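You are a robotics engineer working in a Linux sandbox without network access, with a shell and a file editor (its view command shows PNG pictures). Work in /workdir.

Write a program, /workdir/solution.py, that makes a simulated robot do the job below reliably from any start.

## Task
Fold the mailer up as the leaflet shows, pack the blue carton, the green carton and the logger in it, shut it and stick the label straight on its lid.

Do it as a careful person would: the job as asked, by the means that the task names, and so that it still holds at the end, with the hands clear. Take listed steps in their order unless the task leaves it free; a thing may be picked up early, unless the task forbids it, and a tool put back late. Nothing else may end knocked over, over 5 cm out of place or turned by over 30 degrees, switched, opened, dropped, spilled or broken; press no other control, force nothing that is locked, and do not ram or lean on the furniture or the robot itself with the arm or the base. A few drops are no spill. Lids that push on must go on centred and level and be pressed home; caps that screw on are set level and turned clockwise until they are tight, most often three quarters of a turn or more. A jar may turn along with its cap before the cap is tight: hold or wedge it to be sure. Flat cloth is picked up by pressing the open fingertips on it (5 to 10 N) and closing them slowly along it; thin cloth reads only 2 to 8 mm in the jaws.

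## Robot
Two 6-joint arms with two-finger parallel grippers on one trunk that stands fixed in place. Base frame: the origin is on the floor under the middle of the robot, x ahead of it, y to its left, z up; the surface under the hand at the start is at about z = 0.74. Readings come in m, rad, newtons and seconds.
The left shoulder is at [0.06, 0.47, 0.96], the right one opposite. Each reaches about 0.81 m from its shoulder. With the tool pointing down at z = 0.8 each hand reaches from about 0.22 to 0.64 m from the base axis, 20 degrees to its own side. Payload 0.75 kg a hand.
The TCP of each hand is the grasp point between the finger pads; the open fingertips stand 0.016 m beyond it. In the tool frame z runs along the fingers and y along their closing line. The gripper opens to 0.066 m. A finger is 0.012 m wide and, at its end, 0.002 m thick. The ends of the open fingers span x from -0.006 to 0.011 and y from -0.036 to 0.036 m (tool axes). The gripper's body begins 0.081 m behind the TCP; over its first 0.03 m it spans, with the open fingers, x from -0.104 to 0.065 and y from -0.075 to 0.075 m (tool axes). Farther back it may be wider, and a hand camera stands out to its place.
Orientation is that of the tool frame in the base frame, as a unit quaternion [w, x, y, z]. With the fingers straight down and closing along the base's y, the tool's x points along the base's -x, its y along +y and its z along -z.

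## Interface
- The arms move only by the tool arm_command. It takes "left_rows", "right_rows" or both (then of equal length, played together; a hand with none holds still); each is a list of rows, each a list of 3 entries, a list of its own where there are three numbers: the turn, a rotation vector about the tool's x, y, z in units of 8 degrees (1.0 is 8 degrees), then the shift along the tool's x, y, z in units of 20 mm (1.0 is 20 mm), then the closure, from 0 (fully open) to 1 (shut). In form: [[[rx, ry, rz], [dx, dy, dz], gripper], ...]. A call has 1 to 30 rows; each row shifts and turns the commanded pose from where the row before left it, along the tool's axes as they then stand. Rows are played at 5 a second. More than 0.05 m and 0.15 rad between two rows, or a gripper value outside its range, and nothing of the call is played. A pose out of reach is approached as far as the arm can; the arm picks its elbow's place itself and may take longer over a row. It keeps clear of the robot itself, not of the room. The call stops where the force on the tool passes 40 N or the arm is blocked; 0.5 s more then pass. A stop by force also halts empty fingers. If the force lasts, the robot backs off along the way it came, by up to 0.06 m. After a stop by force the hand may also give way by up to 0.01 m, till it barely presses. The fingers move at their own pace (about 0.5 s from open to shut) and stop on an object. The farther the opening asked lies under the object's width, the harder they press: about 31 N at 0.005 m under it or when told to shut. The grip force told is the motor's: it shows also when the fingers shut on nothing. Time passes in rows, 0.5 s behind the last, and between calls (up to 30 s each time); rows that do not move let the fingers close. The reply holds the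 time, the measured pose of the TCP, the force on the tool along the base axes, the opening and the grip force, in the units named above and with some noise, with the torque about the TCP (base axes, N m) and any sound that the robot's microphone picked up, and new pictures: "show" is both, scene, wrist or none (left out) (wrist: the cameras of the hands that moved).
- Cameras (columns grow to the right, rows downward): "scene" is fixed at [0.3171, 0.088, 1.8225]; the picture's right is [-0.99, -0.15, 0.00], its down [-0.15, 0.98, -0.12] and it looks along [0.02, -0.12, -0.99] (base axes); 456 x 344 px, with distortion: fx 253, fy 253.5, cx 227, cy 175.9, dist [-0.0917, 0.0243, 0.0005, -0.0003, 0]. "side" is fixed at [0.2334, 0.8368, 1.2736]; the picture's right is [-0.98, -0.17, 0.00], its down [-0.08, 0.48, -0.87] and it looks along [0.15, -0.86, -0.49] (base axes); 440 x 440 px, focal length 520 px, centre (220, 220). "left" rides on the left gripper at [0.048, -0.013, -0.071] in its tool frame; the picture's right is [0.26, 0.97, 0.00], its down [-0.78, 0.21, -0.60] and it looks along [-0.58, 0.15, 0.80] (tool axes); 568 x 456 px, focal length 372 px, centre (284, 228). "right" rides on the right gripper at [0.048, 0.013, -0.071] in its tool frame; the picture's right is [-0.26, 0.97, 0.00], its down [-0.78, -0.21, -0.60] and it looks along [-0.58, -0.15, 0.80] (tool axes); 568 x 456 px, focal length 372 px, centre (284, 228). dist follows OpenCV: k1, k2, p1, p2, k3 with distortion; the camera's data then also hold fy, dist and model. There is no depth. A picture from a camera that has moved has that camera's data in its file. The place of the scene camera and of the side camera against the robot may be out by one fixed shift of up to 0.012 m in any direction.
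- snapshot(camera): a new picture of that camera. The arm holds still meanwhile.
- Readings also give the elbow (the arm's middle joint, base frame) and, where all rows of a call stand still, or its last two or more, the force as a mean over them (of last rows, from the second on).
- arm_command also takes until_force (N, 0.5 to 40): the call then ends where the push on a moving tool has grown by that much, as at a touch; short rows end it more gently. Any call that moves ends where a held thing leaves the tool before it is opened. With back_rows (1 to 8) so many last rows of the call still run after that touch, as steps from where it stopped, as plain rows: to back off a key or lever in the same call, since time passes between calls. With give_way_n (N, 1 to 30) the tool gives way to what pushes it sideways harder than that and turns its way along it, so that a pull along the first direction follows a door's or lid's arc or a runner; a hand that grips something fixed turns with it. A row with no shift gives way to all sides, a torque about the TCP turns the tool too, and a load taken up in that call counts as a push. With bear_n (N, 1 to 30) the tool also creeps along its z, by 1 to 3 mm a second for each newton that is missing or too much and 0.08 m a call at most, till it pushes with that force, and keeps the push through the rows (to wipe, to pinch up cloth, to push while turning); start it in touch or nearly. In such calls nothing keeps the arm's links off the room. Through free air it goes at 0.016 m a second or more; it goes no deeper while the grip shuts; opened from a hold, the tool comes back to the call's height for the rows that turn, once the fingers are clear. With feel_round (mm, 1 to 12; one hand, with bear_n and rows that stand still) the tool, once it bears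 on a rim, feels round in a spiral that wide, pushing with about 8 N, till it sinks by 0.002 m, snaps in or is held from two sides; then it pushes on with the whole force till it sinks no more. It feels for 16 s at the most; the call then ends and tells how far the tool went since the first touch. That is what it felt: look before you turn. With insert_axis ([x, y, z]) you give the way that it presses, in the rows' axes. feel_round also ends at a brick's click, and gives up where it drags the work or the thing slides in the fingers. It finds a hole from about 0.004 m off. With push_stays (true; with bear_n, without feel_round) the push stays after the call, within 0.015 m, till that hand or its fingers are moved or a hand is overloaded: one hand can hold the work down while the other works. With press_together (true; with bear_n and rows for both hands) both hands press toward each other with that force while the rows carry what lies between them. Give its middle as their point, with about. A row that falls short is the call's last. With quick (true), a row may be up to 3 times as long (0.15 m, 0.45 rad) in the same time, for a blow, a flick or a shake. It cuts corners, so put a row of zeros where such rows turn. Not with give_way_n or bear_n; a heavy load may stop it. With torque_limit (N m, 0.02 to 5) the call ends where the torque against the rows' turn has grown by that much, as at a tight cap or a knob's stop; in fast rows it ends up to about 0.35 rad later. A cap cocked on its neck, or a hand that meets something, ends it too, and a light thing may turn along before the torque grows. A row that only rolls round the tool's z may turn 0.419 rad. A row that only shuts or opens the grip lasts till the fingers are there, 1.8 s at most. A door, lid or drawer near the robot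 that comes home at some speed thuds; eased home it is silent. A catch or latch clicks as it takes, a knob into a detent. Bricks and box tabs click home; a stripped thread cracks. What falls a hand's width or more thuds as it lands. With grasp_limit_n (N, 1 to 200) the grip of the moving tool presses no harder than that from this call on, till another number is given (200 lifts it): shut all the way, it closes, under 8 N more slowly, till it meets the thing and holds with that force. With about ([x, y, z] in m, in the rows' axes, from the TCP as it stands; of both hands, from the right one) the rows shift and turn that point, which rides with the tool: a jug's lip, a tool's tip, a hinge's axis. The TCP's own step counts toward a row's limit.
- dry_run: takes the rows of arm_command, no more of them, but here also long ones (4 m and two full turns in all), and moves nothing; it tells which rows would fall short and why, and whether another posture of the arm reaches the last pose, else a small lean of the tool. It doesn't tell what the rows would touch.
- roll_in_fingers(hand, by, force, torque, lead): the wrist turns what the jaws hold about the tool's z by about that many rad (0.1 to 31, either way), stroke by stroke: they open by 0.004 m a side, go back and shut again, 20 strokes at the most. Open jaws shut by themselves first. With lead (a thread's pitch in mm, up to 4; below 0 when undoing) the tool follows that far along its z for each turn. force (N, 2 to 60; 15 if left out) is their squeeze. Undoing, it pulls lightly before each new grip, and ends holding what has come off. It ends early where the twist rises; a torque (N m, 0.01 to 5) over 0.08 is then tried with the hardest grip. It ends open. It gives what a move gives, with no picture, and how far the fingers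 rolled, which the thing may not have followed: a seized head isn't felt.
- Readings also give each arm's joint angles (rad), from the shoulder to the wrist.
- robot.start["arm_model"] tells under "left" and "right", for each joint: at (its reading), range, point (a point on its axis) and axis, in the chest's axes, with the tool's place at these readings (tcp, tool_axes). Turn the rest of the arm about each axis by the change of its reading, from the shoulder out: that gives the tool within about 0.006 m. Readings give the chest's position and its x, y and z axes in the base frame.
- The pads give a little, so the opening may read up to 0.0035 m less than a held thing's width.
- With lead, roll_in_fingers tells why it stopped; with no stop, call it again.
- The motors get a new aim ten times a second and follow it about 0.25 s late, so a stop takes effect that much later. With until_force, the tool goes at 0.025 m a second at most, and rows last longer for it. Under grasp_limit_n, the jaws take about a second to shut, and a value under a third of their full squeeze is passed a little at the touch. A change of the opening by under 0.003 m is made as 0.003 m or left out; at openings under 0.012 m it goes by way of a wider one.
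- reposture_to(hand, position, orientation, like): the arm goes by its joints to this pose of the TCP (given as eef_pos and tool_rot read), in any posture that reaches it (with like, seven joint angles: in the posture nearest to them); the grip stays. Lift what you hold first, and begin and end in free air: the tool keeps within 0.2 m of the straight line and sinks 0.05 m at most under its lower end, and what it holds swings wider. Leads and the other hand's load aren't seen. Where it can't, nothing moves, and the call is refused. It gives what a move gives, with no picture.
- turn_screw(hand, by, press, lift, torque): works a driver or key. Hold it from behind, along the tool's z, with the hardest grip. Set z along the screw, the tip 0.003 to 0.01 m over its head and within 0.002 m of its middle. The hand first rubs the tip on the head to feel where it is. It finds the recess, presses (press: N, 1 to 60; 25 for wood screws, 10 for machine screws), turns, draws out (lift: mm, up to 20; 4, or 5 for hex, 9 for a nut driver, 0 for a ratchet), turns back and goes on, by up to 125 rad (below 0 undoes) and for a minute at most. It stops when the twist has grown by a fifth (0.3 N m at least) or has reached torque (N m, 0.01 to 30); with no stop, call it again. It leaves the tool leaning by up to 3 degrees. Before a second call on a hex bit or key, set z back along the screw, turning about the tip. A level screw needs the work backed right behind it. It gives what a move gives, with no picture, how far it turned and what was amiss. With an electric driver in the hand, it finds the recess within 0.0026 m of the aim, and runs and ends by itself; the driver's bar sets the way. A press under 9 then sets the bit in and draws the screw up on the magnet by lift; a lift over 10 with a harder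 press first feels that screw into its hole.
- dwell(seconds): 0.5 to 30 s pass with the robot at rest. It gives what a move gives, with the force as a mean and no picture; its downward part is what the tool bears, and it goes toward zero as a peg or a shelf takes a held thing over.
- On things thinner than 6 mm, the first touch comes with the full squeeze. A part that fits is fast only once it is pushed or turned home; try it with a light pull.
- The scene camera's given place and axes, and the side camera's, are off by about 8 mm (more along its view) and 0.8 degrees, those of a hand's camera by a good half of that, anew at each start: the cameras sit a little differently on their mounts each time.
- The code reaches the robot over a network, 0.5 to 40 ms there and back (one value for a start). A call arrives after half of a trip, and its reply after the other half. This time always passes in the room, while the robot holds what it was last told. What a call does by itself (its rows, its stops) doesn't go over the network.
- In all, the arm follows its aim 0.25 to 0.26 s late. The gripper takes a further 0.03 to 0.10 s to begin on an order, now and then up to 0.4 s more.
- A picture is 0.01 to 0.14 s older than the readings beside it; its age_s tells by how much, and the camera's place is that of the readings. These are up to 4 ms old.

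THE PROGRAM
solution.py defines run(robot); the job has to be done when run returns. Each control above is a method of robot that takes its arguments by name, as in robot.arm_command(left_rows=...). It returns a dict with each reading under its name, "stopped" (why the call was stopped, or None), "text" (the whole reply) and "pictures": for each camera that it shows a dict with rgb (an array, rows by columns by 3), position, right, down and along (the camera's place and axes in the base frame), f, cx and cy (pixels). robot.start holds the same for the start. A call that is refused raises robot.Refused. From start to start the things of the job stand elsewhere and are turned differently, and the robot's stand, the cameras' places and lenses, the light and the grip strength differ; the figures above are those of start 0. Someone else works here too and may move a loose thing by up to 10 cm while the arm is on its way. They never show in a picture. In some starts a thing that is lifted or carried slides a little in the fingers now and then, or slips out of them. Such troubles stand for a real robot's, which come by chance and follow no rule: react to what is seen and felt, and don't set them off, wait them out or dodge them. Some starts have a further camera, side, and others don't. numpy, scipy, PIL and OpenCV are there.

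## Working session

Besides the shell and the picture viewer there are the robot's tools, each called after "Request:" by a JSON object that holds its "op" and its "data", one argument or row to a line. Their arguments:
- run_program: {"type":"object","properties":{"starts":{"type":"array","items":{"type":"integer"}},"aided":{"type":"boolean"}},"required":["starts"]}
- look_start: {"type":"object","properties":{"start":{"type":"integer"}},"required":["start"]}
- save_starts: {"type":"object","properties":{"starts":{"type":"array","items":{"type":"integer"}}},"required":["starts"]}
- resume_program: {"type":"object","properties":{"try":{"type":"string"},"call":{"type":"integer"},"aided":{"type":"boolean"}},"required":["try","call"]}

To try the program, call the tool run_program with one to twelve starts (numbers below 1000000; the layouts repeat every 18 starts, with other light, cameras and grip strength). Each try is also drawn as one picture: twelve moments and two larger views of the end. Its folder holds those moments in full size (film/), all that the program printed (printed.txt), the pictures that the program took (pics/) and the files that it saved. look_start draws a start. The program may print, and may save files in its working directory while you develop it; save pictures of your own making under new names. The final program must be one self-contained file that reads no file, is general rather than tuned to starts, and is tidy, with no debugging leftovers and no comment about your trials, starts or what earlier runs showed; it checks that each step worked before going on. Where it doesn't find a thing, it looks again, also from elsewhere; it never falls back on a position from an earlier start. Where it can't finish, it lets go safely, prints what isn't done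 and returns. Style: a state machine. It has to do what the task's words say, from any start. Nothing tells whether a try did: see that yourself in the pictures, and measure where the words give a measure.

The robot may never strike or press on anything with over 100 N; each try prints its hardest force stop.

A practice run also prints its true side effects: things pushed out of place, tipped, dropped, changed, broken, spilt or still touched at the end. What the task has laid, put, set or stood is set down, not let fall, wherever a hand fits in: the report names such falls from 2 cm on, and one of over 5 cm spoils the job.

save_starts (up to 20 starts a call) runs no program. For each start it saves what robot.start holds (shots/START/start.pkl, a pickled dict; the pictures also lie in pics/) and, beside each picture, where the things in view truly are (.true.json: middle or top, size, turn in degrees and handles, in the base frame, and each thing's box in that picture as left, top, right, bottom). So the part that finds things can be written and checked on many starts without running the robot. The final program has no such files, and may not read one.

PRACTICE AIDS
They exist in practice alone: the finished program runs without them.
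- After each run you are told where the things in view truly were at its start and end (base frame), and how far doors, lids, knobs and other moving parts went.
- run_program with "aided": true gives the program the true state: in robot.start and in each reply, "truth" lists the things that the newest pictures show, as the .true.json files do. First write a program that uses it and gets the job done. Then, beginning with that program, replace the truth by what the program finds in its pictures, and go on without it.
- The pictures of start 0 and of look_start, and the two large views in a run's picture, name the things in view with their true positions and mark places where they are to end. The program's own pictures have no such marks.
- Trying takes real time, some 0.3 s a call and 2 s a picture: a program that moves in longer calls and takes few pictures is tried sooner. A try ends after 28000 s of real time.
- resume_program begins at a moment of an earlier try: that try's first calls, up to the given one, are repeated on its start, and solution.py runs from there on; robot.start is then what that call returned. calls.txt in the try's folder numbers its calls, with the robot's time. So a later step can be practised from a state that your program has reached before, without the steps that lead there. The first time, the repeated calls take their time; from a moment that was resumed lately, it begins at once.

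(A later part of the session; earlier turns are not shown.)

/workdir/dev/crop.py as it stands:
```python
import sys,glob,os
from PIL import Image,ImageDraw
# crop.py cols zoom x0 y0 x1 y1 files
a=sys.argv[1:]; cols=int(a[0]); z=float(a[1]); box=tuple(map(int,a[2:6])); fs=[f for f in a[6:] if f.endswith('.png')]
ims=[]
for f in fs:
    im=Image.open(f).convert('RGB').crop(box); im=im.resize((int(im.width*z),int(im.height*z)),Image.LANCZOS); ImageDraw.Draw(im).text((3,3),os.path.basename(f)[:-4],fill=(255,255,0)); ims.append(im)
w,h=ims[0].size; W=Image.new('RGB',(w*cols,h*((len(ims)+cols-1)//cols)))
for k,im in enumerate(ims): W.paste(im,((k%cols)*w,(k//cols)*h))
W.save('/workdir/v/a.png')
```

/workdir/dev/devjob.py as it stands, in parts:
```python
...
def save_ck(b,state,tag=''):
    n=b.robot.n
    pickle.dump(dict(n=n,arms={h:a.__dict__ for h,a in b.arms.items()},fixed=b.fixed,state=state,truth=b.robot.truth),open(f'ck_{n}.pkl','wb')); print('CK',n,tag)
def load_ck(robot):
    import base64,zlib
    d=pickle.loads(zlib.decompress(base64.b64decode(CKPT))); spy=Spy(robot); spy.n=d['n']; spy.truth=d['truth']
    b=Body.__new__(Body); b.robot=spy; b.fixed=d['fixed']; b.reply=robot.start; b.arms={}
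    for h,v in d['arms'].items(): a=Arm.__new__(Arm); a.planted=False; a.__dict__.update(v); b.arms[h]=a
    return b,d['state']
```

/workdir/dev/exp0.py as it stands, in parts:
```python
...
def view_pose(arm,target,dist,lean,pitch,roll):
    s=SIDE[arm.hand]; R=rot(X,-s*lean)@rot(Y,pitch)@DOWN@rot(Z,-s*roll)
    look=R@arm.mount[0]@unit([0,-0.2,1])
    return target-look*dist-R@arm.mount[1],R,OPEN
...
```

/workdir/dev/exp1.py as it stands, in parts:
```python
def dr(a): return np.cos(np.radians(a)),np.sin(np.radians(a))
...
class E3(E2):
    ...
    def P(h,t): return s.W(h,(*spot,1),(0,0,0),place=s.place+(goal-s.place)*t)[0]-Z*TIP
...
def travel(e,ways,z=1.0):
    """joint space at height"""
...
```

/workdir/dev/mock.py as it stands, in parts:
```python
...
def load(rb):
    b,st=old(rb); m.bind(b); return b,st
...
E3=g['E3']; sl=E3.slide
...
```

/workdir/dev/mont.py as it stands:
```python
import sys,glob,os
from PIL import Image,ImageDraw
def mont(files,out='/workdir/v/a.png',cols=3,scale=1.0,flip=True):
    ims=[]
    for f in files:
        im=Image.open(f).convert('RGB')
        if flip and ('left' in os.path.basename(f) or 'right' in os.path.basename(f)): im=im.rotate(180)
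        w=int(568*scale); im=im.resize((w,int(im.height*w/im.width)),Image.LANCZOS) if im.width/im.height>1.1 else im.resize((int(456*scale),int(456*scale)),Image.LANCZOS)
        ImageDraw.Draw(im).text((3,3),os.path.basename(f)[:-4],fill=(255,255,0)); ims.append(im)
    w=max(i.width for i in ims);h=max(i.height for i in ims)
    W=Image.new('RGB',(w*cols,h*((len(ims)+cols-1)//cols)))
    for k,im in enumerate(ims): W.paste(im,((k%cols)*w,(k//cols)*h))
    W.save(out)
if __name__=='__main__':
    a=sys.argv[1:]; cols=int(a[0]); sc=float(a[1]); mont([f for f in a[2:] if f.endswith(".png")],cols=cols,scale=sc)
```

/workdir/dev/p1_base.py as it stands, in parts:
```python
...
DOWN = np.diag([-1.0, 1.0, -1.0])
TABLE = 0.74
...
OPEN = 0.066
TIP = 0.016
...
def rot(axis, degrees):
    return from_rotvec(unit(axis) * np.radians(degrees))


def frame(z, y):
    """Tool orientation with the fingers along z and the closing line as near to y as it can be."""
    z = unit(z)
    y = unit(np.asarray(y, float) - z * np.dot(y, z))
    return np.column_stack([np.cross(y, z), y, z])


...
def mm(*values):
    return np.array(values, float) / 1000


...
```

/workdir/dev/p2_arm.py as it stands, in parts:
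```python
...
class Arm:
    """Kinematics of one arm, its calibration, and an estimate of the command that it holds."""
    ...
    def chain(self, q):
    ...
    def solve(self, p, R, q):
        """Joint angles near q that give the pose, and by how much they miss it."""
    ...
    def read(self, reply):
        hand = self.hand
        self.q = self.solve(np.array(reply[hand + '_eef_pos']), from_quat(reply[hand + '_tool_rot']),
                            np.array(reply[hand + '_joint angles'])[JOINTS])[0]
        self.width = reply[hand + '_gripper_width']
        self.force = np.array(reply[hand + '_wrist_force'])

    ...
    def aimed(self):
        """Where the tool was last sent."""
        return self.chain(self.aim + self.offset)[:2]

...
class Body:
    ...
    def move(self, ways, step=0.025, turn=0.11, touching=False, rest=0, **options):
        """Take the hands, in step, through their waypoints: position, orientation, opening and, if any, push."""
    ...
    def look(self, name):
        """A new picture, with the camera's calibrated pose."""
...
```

Request:
{"op": "resume_program", "data": {
  "try": "062_start17",
  "call": 488,
  "aided": true
}}

```text
start 17: the program ran to its end; ended at 863 s after 50 calls; force stops 0; side effects: none; picture: runs/063_start17/film.png
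truly, at the start (base frame, m): mailer middle [0.34, 0.048, 0.741], turned -90.0 degrees; blue carton middle [0.439, 0.474, 0.763], turned -26.0 degrees; mailer inside top [0.344, 0.048, 0.743], turned -90.0 degrees; green carton middle [0.406, 0.407, 0.758], turned -26.0 degrees; logger middle [0.374, 0.342, 0.757], turned -26.0 degrees; label middle [0.359, -0.316, 0.815], turned -83.0 degrees; mailer front wall middle [0.258, 0.048, 0.741], turned to -0.0 degrees (shut 90.0, open 0.0); mailer right front ear middle [0.26, -0.068, 0.741], turned to -0.0 degrees (shut 90.0, open 0.0); mailer right outer wall middle [0.34, -0.075, 0.741], turned to -0.0 degrees (shut 90.0, open 0.0); mailer right wall top middle [0.34, -0.106, 0.741], turned to 0.0 degrees (shut 90.0, open 0.0); mailer back wall middle [0.421, 0.049, 0.741], turned to -0.0 degrees (shut 90.0, open 0.0); mailer right inner wall middle [0.34, -0.136, 0.741], turned to 0.0 degrees (shut 90.0, open 0.0); mailer right back ear middle [0.42, -0.067, 0.741], turned to 0.0 degrees (shut 90.0, open 0.0); mailer left front ear middle [0.259, 0.164, 0.741], turned to -0.0 degrees (shut 90.0, open 0.0); mailer left outer wall middle [0.339, 0.172, 0.741], turned to -0.0 degrees (shut 90.0, open 0.0); mailer left wall top middle [0.339, 0.203, 0.741], turned to 0.0 degrees (shut 90.0, open 0.0)
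truly, at the end (base frame, m): label middle [0.359, -0.316, 0.815], turned -83.0 degrees; label feeder middle [0.397, -0.311, 0.777], turned -83.0 degrees; sample board middle [0.406, 0.407, 0.744], turned -26.0 degrees; mailer left wall top middle [0.359, 0.135, 0.797], turned to 81.8 degrees (shut 90.0, open 0.0); mailer left outer wall middle [0.359, 0.138, 0.769], turned to 89.5 degrees (shut 90.0, open 0.0); mailer left inner wall middle [0.359, 0.131, 0.77], turned to 97.3 degrees (shut 90.0, open 0.0); mailer right wall top middle [0.359, -0.051, 0.797], turned to 89.8 degrees (shut 90.0, open 0.0); mailer lid middle [0.359, 0.042, 0.794], turned to 91.2 degrees (shut 90.0, open 0.0); mailer right front ear middle [0.328, -0.05, 0.768], turned to 89.5 degrees (shut 90.0, open 0.0); mailer right outer wall middle [0.359, -0.054, 0.769], turned to 89.5 degrees (shut 90.0, open 0.0); mailer front wall middle [0.304, 0.042, 0.769], turned to 89.1 degrees (shut 90.0, open 0.0); mailer tuck flap middle [0.307, 0.042, 0.768], turned to 88.4 degrees (shut 90.0, open 0.0); mailer right inner wall middle [0.359, -0.047, 0.77], turned to 89.5 degrees (shut 90.0, open 0.0); mailer right lid wing middle [0.359, -0.043, 0.774], turned to 88.9 degrees (shut 90.0, open 0.0); mailer back wall middle [0.412, 0.042, 0.769], turned to 91.3 degrees (shut 90.0, open 0.0)
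truly, parts that move: mailer front wall turns from 90 (shut) to 0 (open) degrees: -0 at the start, -0 to 89.5 on the way, 89.1 at the end; mailer right front ear turns from 90 (shut) to 0 (open) degrees: -0 at the start, -0 to 89.6 on the way, 89.5 at the end; mailer right outer wall turns from 90 (shut) to 0 (open) degrees: -0 at the start, -0 to 90.4 on the way, 89.5 at the end; mailer right wall top turns from 90 (shut) to 0 (open) degrees: 0 at the start, 0 to 89.8 on the way, 89.8 at the end; mailer back wall turns from 90 (shut) to 0 (open) degrees: -0 at the start, -0 to 91.4 on the way, 91.3 at the end; mailer right inner wall turns from 90 (shut) to 0 (open) degrees: 0 at the start, 0 to 96.3 on the way, 89.5 at the end; mailer right back ear turns from 90 (shut) to 0 (open) degrees: 0 at the start, 0 to 90 on the way, 90 at the end; mailer left front ear turns from 90 (shut) to 0 (open) degrees: -0 at the start, -0 to -0 on the way, -0 at the end
  56.3] [ 0.3 -1.  19.9]
[498] Lwing=79 lid=-9 Rwing=79 tuck=43 | [0.359, 0.041, 0.742] 0.0 0
   499 l [ 91.8  25.  154.7   4.    0.    0. ] -> [ 92.2  25.2 155.9] F [-3.  -1.1  3.8] w1.9 | H [-20.4  96.3  55.8] [ 1.6 -0.7 21.8]
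[501] Lwing=79 lid=-25 Rwing=79 tuck=91 | [0.359, 0.041, 0.741] 0.0 0
   503 l [ 30.3  25.  215.2   0.    0.    0. ] -> [ 31.2  23.7 216.1] F [ 5.4 -9.3 -2. ] w24.8 | H [-20.6  96.7  54.9] [-0.7 -3.2 24.3]
[505] Lwing=79 lid=-11 Rwing=79 tuck=53 | [0.359, 0.041, 0.741] 0.0 0
CK 505 
   507 l [-31.6  25.  150.1  -0.1   0.   -3. ] -> [-29.5  27.3 149.6] F [ 9.  -9.   0.8] w54.8 | H [-20.6  96.   54.9] [ 0.8 -2.  24.6]
[509] Lwing=79 lid=23 Rwing=81 tuck=69 | [0.359, 0.041, 0.741] 0.0 0
   510 l [-60.2  25.  110.1   1.1   0.   -2.8] -> [-52.5  27.5 120.7] F [-0.4  5.7 23.2] w59.4 | H [-20.4  96.3  54.7] [ 0.1 -0.5 21.9]
[512] Lwing=86 lid=35 Rwing=87 tuck=74 | [0.359, 0.041, 0.741] 0.0 0
   513 l [-50.5  25.   96.    3.3   0.   -3.9] -> [-35.9  27.4 112.2] F [ 5.2 -2.5 13.5] w50.8 | H [-20.6  96.1  54.8] [ 5.5  1.1 23.2]
[515] Lwing=83 lid=29 Rwing=84 tuck=100 | [0.359, 0.041, 0.741] 0.0 0
   516 l [-40.   25.   84.6   4.2   0.   -3.6] -> [-32.3  27.3  93.2] F [-1.   3.5 18.1] w45.7 | H [-20.5  97.1  54.5] [ 1.2 -0.7 20.5]
[518] Lwing=86 lid=36 Rwing=85 tuck=114 | [0.359, 0.041, 0.741] 0.0 0
   519 l [-43.6  25.   71.3   4.6   0.   -3.1] -> [-34.2  27.7  81.6] F [-1.9  3.1 17.7] w44.5 | H [-20.5  97.1  54.5] [ 2.3 -1.8 22. ]
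[521] Lwing=87 lid=43 Rwing=87 tuck=117 | [0.359, 0.041, 0.741] 0.0 0
   522 l [-46.3  25.   62.9   4.9   0.   -3. ] -> [-40.1  27.4  66.1] F [-1.6 -3.2  5. ] w36.6 | H [-20.7  97.   54.5] [ 0.9 -3.7 22.4]
[524] Lwing=88 lid=62 Rwing=88 tuck=117 | [0.359, 0.041, 0.741] 0.0 0
   525 l [-19.7  25.   87.6  -1.1   0.   -2.8] -> [-14.2  27.9  88.3] F [-1.1  6.3  2.6] w50.3 | H [-20.7  96.5  54.3] [-1.8 -1.3 23.5]
[527] Lwing=88 lid=64 Rwing=89 tuck=103 | [0.359, 0.041, 0.741] 0.0 0
   528 l [-26.   25.   56.3   0.1   0.   -8. ] -> [-24.6  29.4  52.8] F [ 0.6 -0.4 11.4] w49.9 | H [-20.7  96.9  54.1] [-1.7 -3.3 23.2]
[530] Lwing=89 lid=91 Rwing=89 tuck=88 | [0.359, 0.041, 0.741] 0.0 0
   532 l [-26.   25.  137.7   0.    0.    0. ] -> [-25.6  24.8 138.4] F [-0.7 -1.  -5.1] w49.6 | H [-20.9  97.2  54.3] [-1.4 -2.6 22.3]
[534] Lwing=89 lid=91 Rwing=89 tuck=88 | [0.359, 0.041, 0.741] 0.0 0
[537] Lwing=89 lid=91 Rwing=89 tuck=88 | [0.359, 0.042, 0.741] 0.0 0
[538] lid=91 Rwing=89 tuck=88 | [0.359, 0.042, 0.741] 0.0 0
CK 538
```

```bash
cd /workdir/runs/063_start17/pics; ls *side.png | tr '\n' ' '; F=$(ls *side.png | sed -n '5,12p'); python3 ../../../dev/crop.py 4 2.2 150 130 300 280 $F
```

```text
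568_side.png 571_side.png 574_side.png 578_side.png 582_side.png 585_side.png 588_side.png 591_side.png 594_side.png 597_side.png 600_side.png 604_side.png 608_side.png 611_side.png 
```

View /workdir/v/a.png

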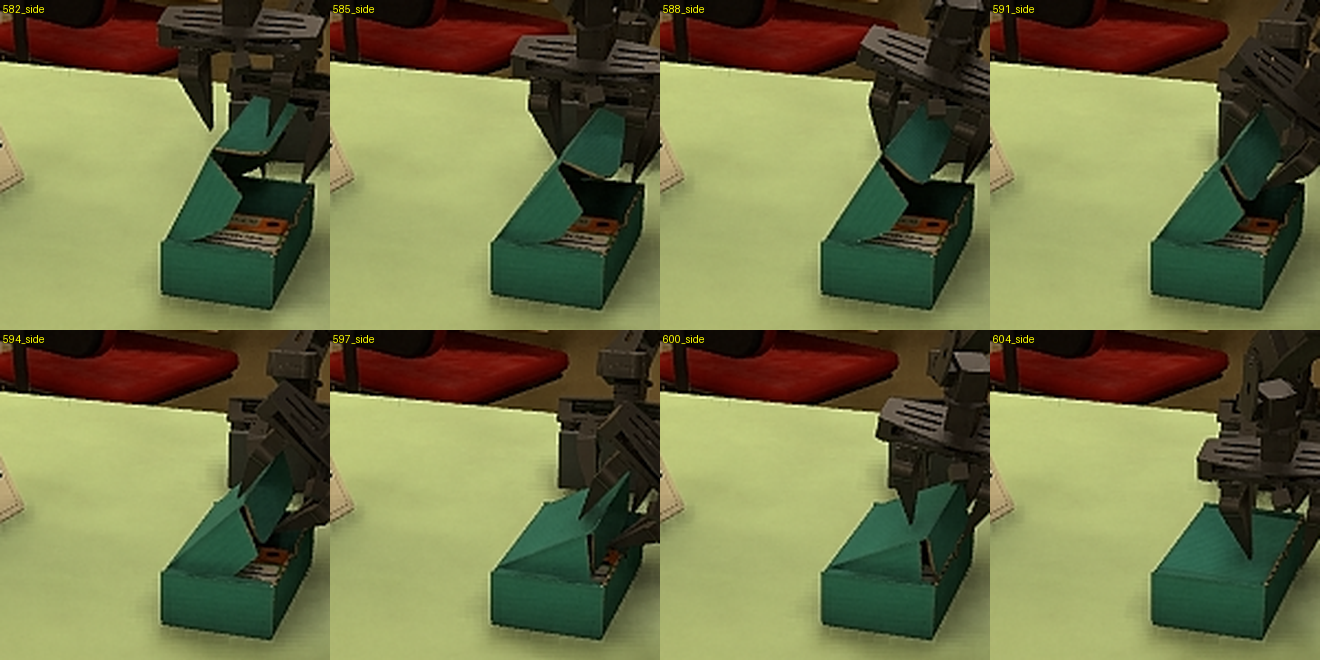

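```bash
cd /workdir; python3 - <<'E'
import json,glob
for s in range(18):
    T={}
    for f in glob.glob(f'shots/{s}/pics/*.true.json'):
        d=json.load(open(f)); d=d if isinstance(d,list) else d.get('things',d)
        for t in d: T[t['name']]=t
    if s==17: print(T['label'],T.get('label feeder'))
    l,f=T.get('label'),T.get('label feeder'); m=T['mailer']
    print(s,l and (l['centre'],l['yaw'],l['size']),f and (f['centre'],f['size']))
E
cat dev/exp0.py | head -50
```

```text
0 ([0.395, -0.325, 0.815], -70.0, [0.06, 0.09, 0.0]) None
1 ([0.306, -0.38, 0.815], -72.0, [0.06, 0.09, 0.0]) None
2 ([0.416, -0.32, 0.815], -66.0, [0.06, 0.09, 0.0]) None
3 ([0.451, -0.387, 0.815], -75.0, [0.06, 0.09, 0.0]) None
4 ([0.337, -0.311, 0.815], -104.0, [0.06, 0.09, 0.0]) None
5 ([0.35, -0.379, 0.815], -61.0, [0.06, 0.09, 0.0]) None
6 ([0.39, -0.273, 0.815], -80.0, [0.06, 0.09, 0.0]) None
7 ([0.378, -0.356, 0.815], -75.0, [0.06, 0.09, 0.0]) None
8 ([0.293, -0.31, 0.815], -89.0, [0.06, 0.09, 0.0]) None
9 ([0.361, -0.253, 0.815], -118.0, [0.06, 0.09, 0.0]) None
10 ([0.335, -0.298, 0.815], -75.0, [0.06, 0.09, 0.0]) None
11 ([0.404, -0.356, 0.815], -81.0, [0.06, 0.09, 0.0]) None
12 ([0.388, -0.255, 0.815], -101.0, [0.06, 0.09, 0.0]) None
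13 ([0.353, -0.304, 0.815], -97.0, [0.06, 0.09, 0.0]) None
14 ([0.392, -0.294, 0.815], -119.0, [0.06, 0.09, 0.0]) None
15 ([0.301, -0.357, 0.815], -89.0, [0.06, 0.09, 0.0]) None
16 ([0.363, -0.378, 0.815], -87.0, [0.06, 0.09, 0.0]) None
{'name': 'label', 'centre': [0.359, -0.316, 0.815], 'size': [0.06, 0.09, 0.0], 'yaw': -83.0, 'tilt': 0, 'foot_top_z': [0.814, 0.816]} None
17 ([0.359, -0.316, 0.815], -83.0, [0.06, 0.09, 0.0]) None
def PARK(h): return (np.array([0.27,SIDE[h]*0.36,1.02]),DOWN,OPEN)
def view_pose(arm,target,dist,lean,pitch,roll):
    s=SIDE[arm.hand]; R=rot(X,-s*lean)@rot(Y,pitch)@DOWN@rot(Z,-s*roll)
    look=R@arm.mount[0]@unit([0,-0.2,1])
    return target-look*dist-R@arm.mount[1],R,OPEN
def survey(b):
    b.move({h:[(b.arms[h].pose()[0]*[1,1,0]+[0,0,1.02],None,None),PARK(h)] for h in HANDS})
    pics=[b.look(n) for n in b.fixed]
    place,share=find_flat_blank(pics[0]); print('coarse',place*[1000,1000,1],share)
    for h in HANDS:
        s=SIDE[h]; M=rot(Z,place[2]); c=np.array([*place[:2],TABLE])
        for u,v,dist,lean,pitch,roll in ((60,90,0.30,0,0,0),(30,110,0.24,10,20,35),(70,60,0.27,35,-10,-30),(40,60,0.25,45,25,0),(20,100,0.22,20,10,-60)):
            t=c+M@mm(u,s*v,0)
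            for k in range(10):
                W=view_pose(b.arms[h],t+[0,s*0.02*k,0],dist,lean,pitch,roll); q,miss=b.arms[h].solve(W[0],W[1],b.arms[h].q)
                if miss<1e-3 and q[2]>0.7: break
            b.move({h:[W]}); pics.append(b.look(h))
        b.move({h:[PARK(h)]})
    t=time.time(); place=calibrate(b,pics,place); print('place',place*[1000,1000,1],time.time()-t)
    for h in HANDS: print(h,np.degrees(b.arms[h].offset),b.arms[h].mount[1]*1000)
    return place,pics

class Ex:
    def __init__(s,b,place): s.b=b; s.place=np.array(place)
    @property
    def M(s): return rot(Z,s.place[2])
    def P(s,u,v,z): return np.array([*s.place[:2],TABLE])+s.M@mm(u,v,z)
    def W(s,pt,R,finger=0,w=0.):
        R=s.M@R; return s.P(*pt[:3])-R@[0.0023,finger*(w/2+0.001),0.016],R,w,(s.M@np.array(pt[3:],float) if len(pt)>3 else NO_PUSH)
    def tip(s,h,finger=0):
        a=s.b.arms[h]; p,R=a.pose(); return 1000*s.M.T@(p+R@[0.0023,finger*(a.width/2+0.001),0.016]-s.P(0,0,0))
    def go(s,h,pts,R,finger=0,w=0.,say=False,**kw):
        ok=s.b.move({h:[s.W(p,R,finger,w) for p in pts]},**kw)
        if say: print('  ',s.b.robot.n,h[0],np.array(pts[-1],float),'->',s.tip(h,finger),'F',s.b.arms[h].force,s.b.arms[h].width,s.b.reply[h+'_gripper_force'])
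        return ok
    def tcp(s,h):
        return 1000*s.M.T@(s.b.arms[h].pose()[0]-s.P(0,0,0))
    def shift(s,h,d,w=None,R=None,say=True,**kw):
        a=s.b.arms[h]; ok=s.b.move({h:[(a.aimed()[0]+s.M@mm(*d),None if R is None else s.M@R,w)]},**kw)
        if say: print('  ',s.b.robot.n,h[0],'by',d,'tips',s.tip(h,-1),s.tip(h,1),'F',a.force,a.width,s.b.reply[h+'_gripper_force'])
        return ok
    def see(s,*cams,tag=''):
        pics=[s.b.look(c) for c in cams]; report(s.b.robot,tag); return pics
    def sync(s):
        m=s.b.robot.truth['mailer']; s.place=np.array([*m['centre'][:2],m['yaw']+90.])
def dr(a): return np.cos(np.radians(a)),np.sin(np.radians(a))
def now(b,n): return b.robot.truth['mailer '+n]['now']
```

```bash
cd /workdir; cat > dev/e41.py <<'E'
def run(robot):
    b,place=load_ck(robot); e=E3(b,place); t=b.robot.truth['label']; print(b.robot.truth['label feeder']); c=np.array(t['centre'])
    h='right'; a=b.arms[h]
    for dist,lean,pitch,roll in ((0.2,0,0,0),(0.2,-30,10,0),(0.18,-30,10,70)):
        W=view_pose(a,c,dist,lean,pitch,roll); e.travel({h:W}); b.look(h)
    b.look('side')
E
./mkx.sh exp2.py e31.py e34.py e35.py e36.py e37.py e39.py e40.py e41.py && ./ck.sh runs/063_start17 538 && python3 dev/mock.py | tail -30 | cut -c1-150
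```

```text
mock ok 7 calls 49 rows
```

Request:
{"op": "resume_program", "data": {
  "try": "063_start17",
  "call": 538,
  "aided": true
}}

```text
start 17: the program ran to its end; ended at 875 s after 7 calls; force stops 0; side effects: none; picture: runs/064_start17/film.png
truly, at the start (base frame, m): mailer middle [0.34, 0.048, 0.741], turned -90.0 degrees; blue carton middle [0.439, 0.474, 0.763], turned -26.0 degrees; mailer inside top [0.344, 0.048, 0.743], turned -90.0 degrees; green carton middle [0.406, 0.407, 0.758], turned -26.0 degrees; logger middle [0.374, 0.342, 0.757], turned -26.0 degrees; label middle [0.359, -0.316, 0.815], turned -83.0 degrees; mailer front wall middle [0.258, 0.048, 0.741], turned to -0.0 degrees (shut 90.0, open 0.0); mailer right front ear middle [0.26, -0.068, 0.741], turned to -0.0 degrees (shut 90.0, open 0.0); mailer right outer wall middle [0.34, -0.075, 0.741], turned to -0.0 degrees (shut 90.0, open 0.0); mailer right wall top middle [0.34, -0.106, 0.741], turned to 0.0 degrees (shut 90.0, open 0.0); mailer back wall middle [0.421, 0.049, 0.741], turned to -0.0 degrees (shut 90.0, open 0.0); mailer right inner wall middle [0.34, -0.136, 0.741], turned to 0.0 degrees (shut 90.0, open 0.0); mailer right back ear middle [0.42, -0.067, 0.741], turned to 0.0 degrees (shut 90.0, open 0.0); mailer left front ear middle [0.259, 0.164, 0.741], turned to -0.0 degrees (shut 90.0, open 0.0); mailer left outer wall middle [0.339, 0.172, 0.741], turned to -0.0 degrees (shut 90.0, open 0.0); mailer left wall top middle [0.339, 0.203, 0.741], turned to 0.0 degrees (shut 90.0, open 0.0)
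truly, at the end (base frame, m): mailer middle [0.359, 0.042, 0.741], turned -90.0 degrees; blue carton middle [0.356, 0.081, 0.758], turned 180.0 degrees; mailer inside top [0.363, 0.042, 0.743], turned -90.0 degrees; green carton middle [0.362, 0.031, 0.753], turned 180.0 degrees; logger middle [0.36, -0.017, 0.752], turned 179.0 degrees; label middle [0.359, -0.316, 0.815], turned -83.0 degrees; label feeder middle [0.397, -0.311, 0.777], turned -83.0 degrees; mailer right wall top middle [0.359, -0.051, 0.797], turned to 89.8 degrees (shut 90.0, open 0.0); mailer right outer wall middle [0.359, -0.054, 0.769], turned to 89.5 degrees (shut 90.0, open 0.0); mailer right back ear middle [0.389, -0.051, 0.767], turned to 89.5 degrees (shut 90.0, open 0.0); mailer right inner wall middle [0.359, -0.047, 0.77], turned to 89.5 degrees (shut 90.0, open 0.0); mailer right lid wing middle [0.359, -0.043, 0.774], turned to 88.9 degrees (shut 90.0, open 0.0); mailer right front ear middle [0.328, -0.05, 0.768], turned to 89.5 degrees (shut 90.0, open 0.0); mailer lid middle [0.359, 0.042, 0.794], turned to 91.2 degrees (shut 90.0, open 0.0); mailer back wall middle [0.412, 0.042, 0.769], turned to 91.3 degrees (shut 90.0, open 0.0); mailer tuck flap middle [0.307, 0.042, 0.768], turned to 88.4 degrees (shut 90.0, open 0.0)
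truly, parts that move: mailer front wall turns from 90 (shut) to 0 (open) degrees: -0 at the start, -0 to 89.5 on the way, 89.1 at the end; mailer right front ear turns from 90 (shut) to 0 (open) degrees: -0 at the start, -0 to 90 on the way, 89.5 at the end; mailer right outer wall turns from 90 (shut) to 0 (open) degrees: -0 at the start, -0 to 90.4 on the way, 89.5 at the end; mailer right wall top turns from 90 (shut) to 0 (open) degrees: 0 at the start, 0 to 89.8 on the way, 89.8 at the end; mailer back wall turns from 90 (shut) to 0 (open) degrees: -0 at the start, -0 to 91.3 on the way, 91.3 at the end; mailer right inner wall turns from 90 (shut) to 0 (open) degrees: 0 at the start, 0 to 96.3 on the way, 89.5 at the end; mailer right back ear turns from 90 (shut) to 0 (open) degrees: 0 at the start, 0 to 90 on the way, 89.5 at the end; mailer left front ear turns from 90 (shut) to 0 (open) degrees: -0 at the start, -0 to -0 on the way, -0 at the end
{'name': 'label feeder', 'centre': [0.397, -0.311, 0.777], 'size': [0.12, 0.118, 0.075], 'yaw': -83.0, 'tilt': 0, 'foot_top_z': [0.74, 0.815]}
```

```bash
cd /workdir; python3 dev/mont.py 3 0.85 runs/064_start17/pics/*right.png
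```

```text
(no output)
```

View /workdir/v/a.png

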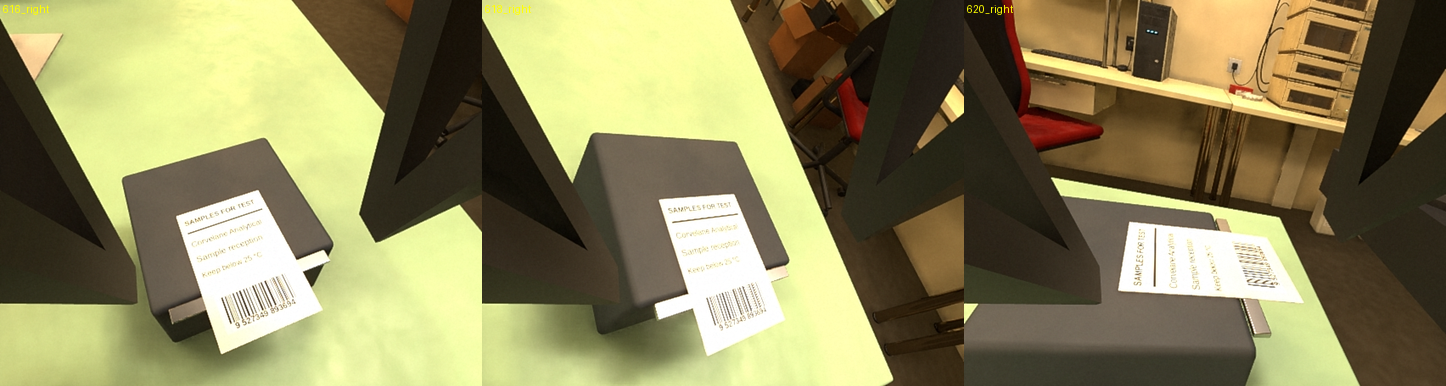

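```bash
cd /workdir; head -24 dev/chk.py | cut -c1-260; python3 - <<'E'
import pickle,numpy as np
s=pickle.load(open('/workdir/shots/17/start.pkl','rb')); print(np.round(s['arm_model']['right']['range'],2).tolist()); print(np.round(s['arm_model']['right']['point'],3).tolist(),s['arm_model']['right']['at'])
E
```

```text
"""dev: clearance checker. poses in the mailer frame."""
import pickle
from scipy.spatial import ConvexHull
exec(open('/workdir/dev/p1_base.py').read()+open('/workdir/dev/p2_arm.py').read())
np.set_printoptions(linewidth=200,suppress=True,precision=1)
START=pickle.load(open('/workdir/shots/17/start.pkl','rb'))
ARMS={h:Arm(START,h) for h in HANDS}
def boxp(x0,x1,y0,y1,z0,z1): return np.array([[x,y,z] for x in(x0,x1) for y in(y0,y1) for z in(z0,z1)],float)
def parts(w):
    h=w*500; P={}
    for s in(-1,1):
        P['f%+d'%s]=np.vstack([boxp(-3,7.5,h+0.5,h+2.5,16,16),boxp(-13.5,13.2,h+3,h+16,-14,-14),boxp(-26,20,h+6,h+32,-50,-50),boxp(-30,20,h+6,h+42,-81,-81)])*[1,s,1]
    P['body']=boxp(-35,20,-75,75,-135,-81); P['d405']=boxp(-108,-35,-25,25,-135,-84); P['cam']=boxp(20,65,-28,28,-111,-71); P['wrist']=boxp(-35,35,-35,35,-230,-135)
    return {k:v/1000 for k,v in P.items()}
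def surf(V,step=0.006):
    H=ConvexHull(V); out=[]
    for a,b,c in V[H.simplices]:
        n=max(2,int(max(np.linalg.norm(a-b),np.linalg.norm(a-c),np.linalg.norm(b-c))/step)+1)
        out+=[a+(b-a)*i/n+(c-a)*j/n for i in range(n+1) for j in range(n+1-i)]
    return np.array(out)
GRID={}
for n,p in BLANK.items():
    o=p[3]; g=np.stack(np.meshgrid(np.arange(o[:,0].min(),o[:,0].max(),.003),np.arange(o[:,1].min(),o[:,1].max(),.003)),-1).reshape(-1,2)
    g=[q for q in g if cv2.pointPolygonTest((o[:,:2]*1000).astype(np.float32),tuple(q*1000),False)>0]
[[-3.05, 3.05], [-1.82, 1.22], [0.0, 0.0], [0.03, 3.11], [-3.05, 3.05], [-1.83, 2.2], [-3.05, 3.05]]
[[0.06, -0.47, -0.048], [0.06, -0.47, 0.0], [0.06, -0.47, 0.0], [0.159, -0.264, 0.203], [0.246, -0.084, 0.193], [0.289, 0.006, 0.188], [0.288, 0.005, 0.083]] [1.12207, 0.65083, 0.0, 0.96953, 0.00209, 1.54078, 1.11684]
```

```bash
cd /workdir; cat > dev/t26.py <<'E'
import pickle,json,glob
exec(open('/workdir/dev/p1_base.py').read()+open('/workdir/dev/p2_arm.py').read())
np.set_printoptions(linewidth=200,suppress=True,precision=2)
START=pickle.load(open('/workdir/shots/17/start.pkl','rb')); a=Arm(START,'right')
def boxp(x0,x1,y0,y1,z0,z1): return np.array([[x,y,z] for x in np.linspace(x0,x1,3) for y in np.linspace(y0,y1,5) for z in np.linspace(z0,z1,3)],float)/1000
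B=np.vstack([boxp(-35,20,-75,75,-135,-81),boxp(-108,-35,-25,25,-135,-84),boxp(20,65,-28,28,-111,-71),boxp(-35,35,-35,35,-230,-135)])
L=[]
for s in range(18):
    for f in glob.glob(f'shots/{s}/pics/*scene.true.json'):
        d=json.load(open(f)); d=d if isinstance(d,list) else d.get('things',d)
        L+=[(np.array(t['centre']),t['yaw']+90) for t in d if t['name']=='label']
for az in (0,-30,-45,-60,-90):
  for al in (20,30,45,60):
    for flip in (1,-1):
        res=[]
        for c,yaw in L:
            d=rot(Z,yaw+az)@X; z=d*np.cos(np.radians(al))-Z*np.sin(np.radians(al)); R=frame(z,flip*Z)
            p=c+rot(Z,yaw)@mm(-34,15,0)-TIP*z; P=p+B@R.T
            gap=min(np.maximum(P[:,0]-0.19,P[:,2]-0.84).min(),P[:,2].min()-TABLE)
            c_=[a.solve(p,R,np.r_[0.6,-0.3,2,f,1.0,r]) for r in (-2,0,2) for f in (-1.2,1.2)]
            c_=[q for q,m in c_ if m<1e-3 and q[4]>0.25 and abs(q[3])<2.8 and abs(q[5])<2.8]
            res.append((len(c_)>0,gap,c_[0] if c_ else np.full(6,np.nan)))
        Q=np.array([r[2] for r in res])
        if sum(r[0] for r in res)>=15: print(az,al,flip,'reach',sum(r[0] for r in res),'gap %.0f'%(1000*min(r[1] for r in res)),np.nanmin(Q,0),np.nanmax(Q,0))
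E
python3 dev/t26.py
```

```text
0 20 1 reach 15 gap -53 [-0.14  0.53  2.06 -2.76  1.19 -2.  ] [ 1.59  1.12  3.08  2.53  2.   -0.83]
0 20 -1 reach 15 gap -53 [-0.14  0.53  2.05 -2.76  1.2   1.14] [1.59 1.12 3.08 2.53 2.   2.31]
0 45 1 reach 15 gap -9 [ 0.11 -0.09  2.11 -2.77  0.5  -2.34] [ 1.31  0.41  3.08  2.63  0.99 -1.42]
0 45 -1 reach 15 gap -9 [ 0.11 -0.08  2.11 -2.76  0.5   0.8 ] [1.31 0.41 3.08 2.64 0.99 1.71]
-30 20 1 reach 18 gap -53 [ 0.73  0.53  1.63 -2.15  1.2  -2.12] [ 1.49  0.82  2.92 -0.87  1.66 -1.18]
-30 20 -1 reach 18 gap -53 [ 0.73  0.53  1.63 -2.15  1.2   1.03] [ 1.49  0.82  2.92 -0.87  1.66  1.96]
-30 30 1 reach 18 gap -41 [ 0.67  0.35  1.69 -2.25  0.94 -2.16] [ 1.44  0.72  2.95 -0.8   1.52 -1.42]
-30 30 -1 reach 18 gap -41 [ 0.67  0.35  1.69 -2.25  0.94  0.98] [ 1.44  0.72  2.94 -0.8   1.52  1.72]
-30 45 1 reach 18 gap -9 [ 0.55  0.02  1.79 -2.18  0.57 -2.34] [ 1.31  0.57  2.89 -0.68  1.32 -1.85]
-30 45 -1 reach 18 gap -9 [ 0.56  0.02  1.79 -2.18  0.57  0.8 ] [ 1.31  0.57  2.89 -0.68  1.32  1.29]
-30 60 -1 reach 18 gap 22 [ 0.44 -0.15  1.87 -1.4   0.28  0.08] [ 1.14  0.45  2.8  -0.53  1.12  0.74]
-45 20 1 reach 18 gap -53 [ 0.82  0.53  1.42 -1.74  1.19 -2.13] [ 1.42  0.92  2.77 -0.73  1.83 -1.38]
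-45 20 -1 reach 18 gap -53 [ 0.82  0.53  1.42 -1.74  1.19  1.01] [ 1.42  0.92  2.77 -0.73  1.83  1.76]
-45 30 1 reach 18 gap -41 [ 0.76  0.34  1.5  -1.78  0.99 -2.18] [ 1.36  0.81  2.8  -0.66  1.69 -1.57]
-45 30 -1 reach 18 gap -38 [ 0.76  0.34  1.5  -1.77  0.99  0.96] [ 1.36  0.81  2.8  -0.66  1.69  1.57]
-45 45 1 reach 18 gap -9 [ 0.64  0.07  1.63 -1.67  0.71 -2.31] [ 1.26  0.65  2.78 -0.55  1.47 -1.99]
-45 45 -1 reach 18 gap -9 [ 0.64  0.07  1.63 -1.67  0.71  0.83] [ 1.26  0.65  2.78 -0.55  1.47  1.15]
-45 60 1 reach 16 gap 22 [ 0.67 -0.08  1.76 -1.17  0.46 -2.74] [ 1.12  0.5   2.71 -0.43  1.25 -2.27]
-45 60 -1 reach 18 gap 22 [ 0.5  -0.08  1.76 -1.17  0.46  0.25] [ 1.12  0.5   2.71 -0.43  1.25  0.88]
-60 20 1 reach 18 gap -50 [ 0.83  0.53  1.21 -1.42  1.22 -2.14] [ 1.32  1.01  2.6  -0.6   2.   -1.59]
-60 20 -1 reach 18 gap -44 [ 0.83  0.53  1.21 -1.41  1.22  1.  ] [ 1.32  1.01  2.6  -0.6   2.    1.55]
-60 30 1 reach 18 gap -35 [ 0.78  0.36  1.32 -1.41  1.06 -2.16] [ 1.27  0.89  2.63 -0.53  1.85 -1.74]
-60 30 -1 reach 18 gap -28 [ 0.78  0.36  1.32 -1.41  1.06  0.98] [ 1.27  0.89  2.63 -0.53  1.85  1.4 ]
-60 45 1 reach 18 gap -9 [ 0.67  0.14  1.49 -1.31  0.82 -2.32] [ 1.2   0.72  2.64 -0.43  1.6  -2.02]
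-60 45 -1 reach 18 gap -9 [ 0.67  0.14  1.49 -1.31  0.82  0.82] [ 1.2   0.72  2.64 -0.43  1.61  1.12]
-60 60 1 reach 18 gap 22 [ 0.54 -0.01  1.67 -0.99  0.61 -2.75] [ 1.08  0.56  2.62 -0.33  1.35 -2.12]
-60 60 -1 reach 18 gap 22 [ 0.54 -0.01  1.66 -0.99  0.61  0.39] [ 1.08  0.56  2.62 -0.33  1.35  1.02]
-90 20 1 reach 16 gap -14 [ 0.76  0.59  1.03 -0.98  1.39 -2.08] [ 1.11  1.09  2.24 -0.42  2.14 -1.81]
-90 20 -1 reach 16 gap -15 [ 0.76  0.59  1.03 -0.97  1.39  1.06] [ 1.11  1.09  2.24 -0.42  2.14  1.33]
-90 30 1 reach 18 gap -6 [ 0.72  0.47  1.05 -0.93  1.25 -2.14] [ 1.08  1.02  2.3  -0.24  2.09 -1.81]
-90 30 -1 reach 18 gap -6 [ 0.72  0.47  1.05 -0.93  1.25  1.  ] [ 1.08  1.02  2.3  -0.24  2.09  1.33]
-90 45 1 reach 18 gap 8 [ 0.64  0.28  1.29 -0.86  1.05 -2.28] [ 1.03  0.82  2.36 -0.18  1.8  -1.79]
-90 45 -1 reach 18 gap 17 [ 0.64  0.28  1.29 -0.85  1.05  0.86] [ 1.03  0.82  2.36 -0.18  1.8   1.35]
-90 60 1 reach 18 gap 22 [ 0.53  0.12  1.53 -0.69  0.86 -2.49] [ 0.96  0.63  2.43 -0.14  1.49 -1.8 ]
-90 60 -1 reach 18 gap 25 [ 0.53  0.12  1.53 -0.69  0.87  0.65] [ 0.96  0.63  2.43 -0.14  1.49  1.34]
```

```bash
cd /workdir; cat > dev/e41.py <<'E'
def labelW(c,yaw,az,al,w,G=(-33,14),back=0,up=0):
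    d=rot(Z,yaw+az)@X; z=d*dr(al)[0]-Z*dr(al)[1]; R=frame(z,-Z)
    return c+rot(Z,yaw)@mm(*G,up)-d*back/1000-R@[0.0023,0,TIP],R,w
def travel2(e,h,W,seed):
    a=e.b.arms[h]; p0,R0=a.aimed(); q0=a.solve(p0*[1,1,0]+Z*max(0.98,p0[2]),R0,a.aim+a.offset)[0]; q1,miss=a.solve(W[0]*[1,1,0]+Z*0.96,W[1],np.array(seed,float)); print(q1,miss)
    e.b.move({h:[(*a.chain(q0+(q1-q0)*t)[:2],W[2]) for t in np.linspace(0,1,9)]+[W]},step=0.03,turn=0.12)
def run(robot):
    b,place=load_ck(robot); e=E3(b,place); t=b.robot.truth['label']; c=np.array(t['centre']); yaw=t['yaw']+90
    h='right'; a=b.arms[h]
    def see(*cams):
        for n in cams: b.look(n)
        t=b.robot.truth['label']; print(b.robot.n,t['centre'],t['yaw'],t['tilt'],t['size'],t['foot_top_z'],'F',a.force,'w',a.width)
    R=rot(X,-40)@DOWN@rot(Z,90); e.travel({'left':(np.array([0.42,0.03,0.90]),R,OPEN)})
    L=lambda *a,**k: labelW(c,yaw,-45,52,*a,**k)
    travel2(e,h,L(0.03,back=30,up=40),(0.9,0.3,2.2,-1,1,0.7))
    b.move({h:[L(0.03,back=30)]},step=0.01); see(h); b.move({h:[L(0.03)]},step=0.006); see(h,'left')
    b.move({h:[L(0.0)]},touching=True,rest=4); see(h,'left')
    for up,back in ((10,0),(25,3),(50,8),(90,15)): b.move({h:[L(0.0,up=up,back=back)]},step=0.006,touching=True); see(h,'left')
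    see('side'); save_ck(b,e.place)
E
./mkx.sh exp2.py e31.py e34.py e35.py e36.py e37.py e39.py e40.py e41.py && ./ck.sh runs/063_start17 538 && python3 dev/mock.py | tail -30 | cut -c1-150
```

```text
mock ok 23 calls 70 rows
```

Request:
{"op": "resume_program", "data": {
  "try": "063_start17",
  "call": 538,
  "aided": true
}}

```text
start 17: the program ran to its end; ended at 882 s after 23 calls; force stops 0; side effects: wj label is still touched; picture: runs/065_start17/film.png
truly, at the start (base frame, m): mailer middle [0.34, 0.048, 0.741], turned -90.0 degrees; blue carton middle [0.439, 0.474, 0.763], turned -26.0 degrees; mailer inside top [0.344, 0.048, 0.743], turned -90.0 degrees; green carton middle [0.406, 0.407, 0.758], turned -26.0 degrees; logger middle [0.374, 0.342, 0.757], turned -26.0 degrees; label middle [0.359, -0.316, 0.815], turned -83.0 degrees; mailer front wall middle [0.258, 0.048, 0.741], turned to -0.0 degrees (shut 90.0, open 0.0); mailer right front ear middle [0.26, -0.068, 0.741], turned to -0.0 degrees (shut 90.0, open 0.0); mailer right outer wall middle [0.34, -0.075, 0.741], turned to -0.0 degrees (shut 90.0, open 0.0); mailer right wall top middle [0.34, -0.106, 0.741], turned to 0.0 degrees (shut 90.0, open 0.0); mailer back wall middle [0.421, 0.049, 0.741], turned to -0.0 degrees (shut 90.0, open 0.0); mailer right inner wall middle [0.34, -0.136, 0.741], turned to 0.0 degrees (shut 90.0, open 0.0); mailer right back ear middle [0.42, -0.067, 0.741], turned to 0.0 degrees (shut 90.0, open 0.0); mailer left front ear middle [0.259, 0.164, 0.741], turned to -0.0 degrees (shut 90.0, open 0.0); mailer left outer wall middle [0.339, 0.172, 0.741], turned to -0.0 degrees (shut 90.0, open 0.0); mailer left wall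 top middle [0.339, 0.203, 0.741], turned to 0.0 degrees (shut 90.0, open 0.0)
truly, at the end (base frame, m): label middle [0.335, -0.311, 0.872], turned -108.0 degrees; mailer lid middle [0.359, 0.042, 0.794], turned to 91.2 degrees (shut 90.0, open 0.0); mailer back wall middle [0.412, 0.042, 0.769], turned to 91.3 degrees (shut 90.0, open 0.0); mailer right wall top middle [0.359, -0.051, 0.797], turned to 89.8 degrees (shut 90.0, open 0.0); mailer left wall top middle [0.359, 0.135, 0.797], turned to 81.8 degrees (shut 90.0, open 0.0); mailer right lid wing middle [0.359, -0.043, 0.774], turned to 88.9 degrees (shut 90.0, open 0.0); mailer right inner wall middle [0.359, -0.047, 0.77], turned to 89.5 degrees (shut 90.0, open 0.0); mailer right outer wall middle [0.359, -0.054, 0.769], turned to 89.5 degrees (shut 90.0, open 0.0); label feeder middle [0.398, -0.312, 0.777], turned -82.0 degrees; mailer left inner wall middle [0.359, 0.131, 0.77], turned to 97.3 degrees (shut 90.0, open 0.0); mailer front wall middle [0.304, 0.042, 0.769], turned to 89.1 degrees (shut 90.0, open 0.0); mailer left outer wall middle [0.359, 0.138, 0.769], turned to 89.5 degrees (shut 90.0, open 0.0); mailer leaflet middle [0.795, 0.082, 0.873], turned -102.0 degrees; sample board middle [0.406, 0.407, 0.744], turned -26.0 degrees
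truly, parts that move: mailer front wall turns from 90 (shut) to 0 (open) degrees: -0 at the start, -0 to 89.1 on the way, 89.1 at the end; mailer right front ear turns from 90 (shut) to 0 (open) degrees: -0 at the start, -0 to -0 on the way, -0 at the end; mailer right outer wall turns from 90 (shut) to 0 (open) degrees: -0 at the start, -0 to 89.5 on the way, 89.5 at the end; mailer right wall top turns from 90 (shut) to 0 (open) degrees: 0 at the start, 0 to 89.8 on the way, 89.8 at the end; mailer back wall turns from 90 (shut) to 0 (open) degrees: -0 at the start, -0 to 91.3 on the way, 91.3 at the end; mailer right inner wall turns from 90 (shut) to 0 (open) degrees: 0 at the start, 0 to 89.5 on the way, 89.5 at the end; mailer right back ear turns from 90 (shut) to 0 (open) degrees: 0 at the start, 0 to 0 on the way, 0 at the end; mailer left front ear turns from 90 (shut) to 0 (open) degrees: -0 at the start, -0 to -0 on the way, -0 at the end
[ 1.1 -0.1  2.2 -0.7  1.3  0.5] 1.510895198538647e-08
542 [0.359, -0.316, 0.815] -83.0 0 [0.06, 0.09, 0.0] [0.814, 0.816] F [-0.6  1.   3.9] w 0.0298
545 [0.359, -0.316, 0.816] -83.0 0 [0.06, 0.09, 0.0] [0.815, 0.816] F [ 0.4  8.  -4.6] w 0.0301
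548 [0.365, -0.318, 0.825] -82.0 0 [0.06, 0.09, 0.0] [0.815, 0.835] F [-10.4   1.   19. ] w 0.0029
551 [0.367, -0.317, 0.829] -81.0 0 [0.06, 0.09, 0.0] [0.815, 0.843] F [ 1.2  1.  -1.3] w 0.0001
554 [0.36, -0.322, 0.834] -84.0 15 [0.06, 0.09, 0.0] [0.815, 0.853] F [ 0.9 -1.3 -7.4] w 0.0
557 [0.35, -0.321, 0.846] -95.0 33 [0.06, 0.09, 0.0] [0.815, 0.877] F [ 0.5 -0.8 -6.8] w 0.0
560 [0.335, -0.311, 0.872] -108.0 57 [0.06, 0.09, 0.0] [0.828, 0.917] F [ 0.3 -0.4 -6.1] w 0.0
561 [0.335, -0.311, 0.872] -108.0 57 [0.06, 0.09, 0.0] [0.828, 0.917] F [ 0.3 -0.4 -6.1] w 0.0
CK 561
```

```bash
cd /workdir; python3 dev/mont.py 4 0.62 $(ls runs/065_start17/pics/*right.png | sed -n '2,3p;5p;7p') $(ls runs/065_start17/pics/*left.png | sed -n '1,6p')
```

```text
(no output)
```

View /workdir/v/a.png

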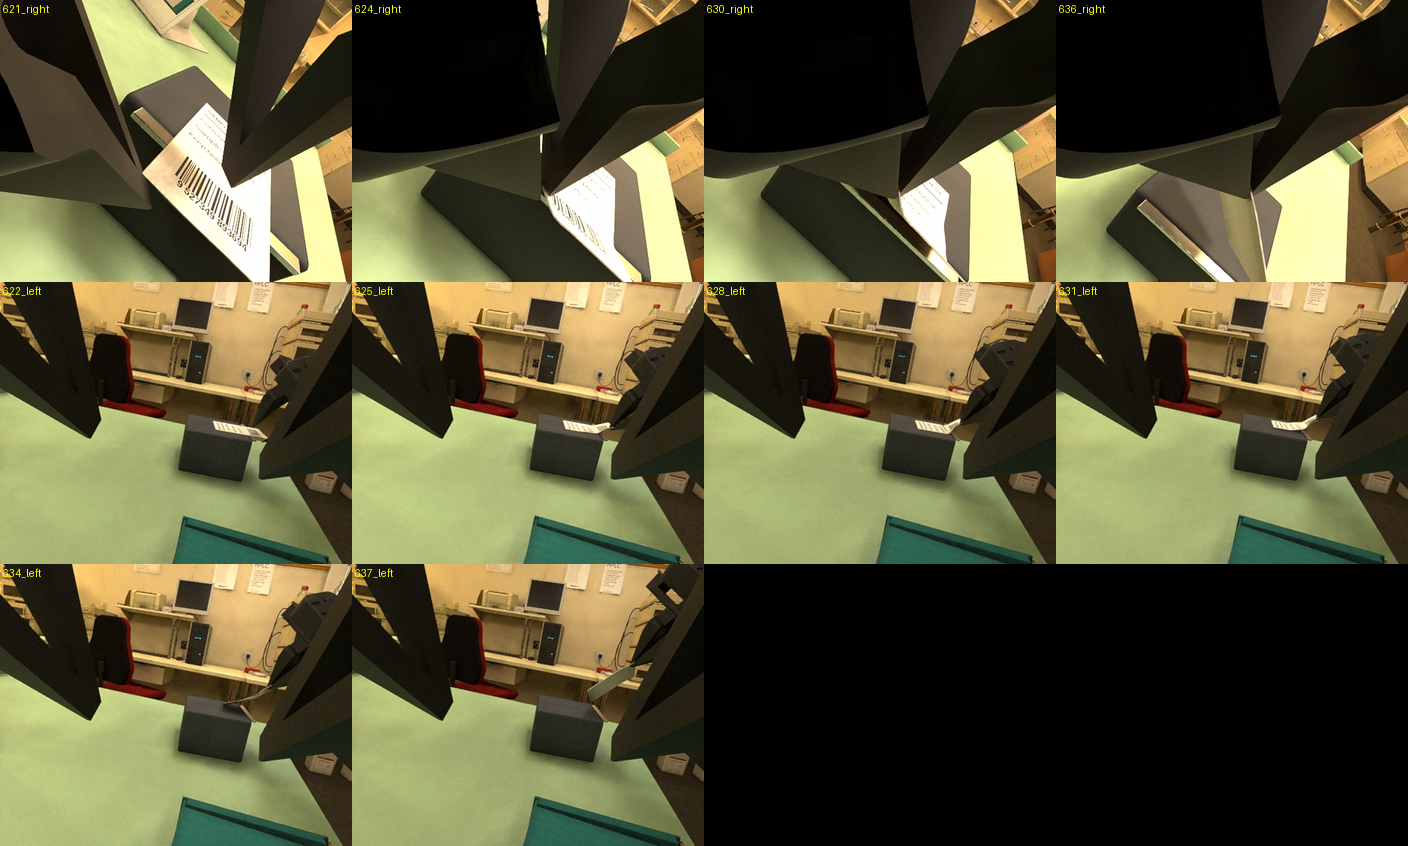

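```bash
cd /workdir/runs/065_start17/pics; python3 ../../../dev/crop.py 3 2.4 300 130 500 290 622_left.png 625_left.png 628_left.png 631_left.png 634_left.png 637_left.png
```

```text
(no output)
```

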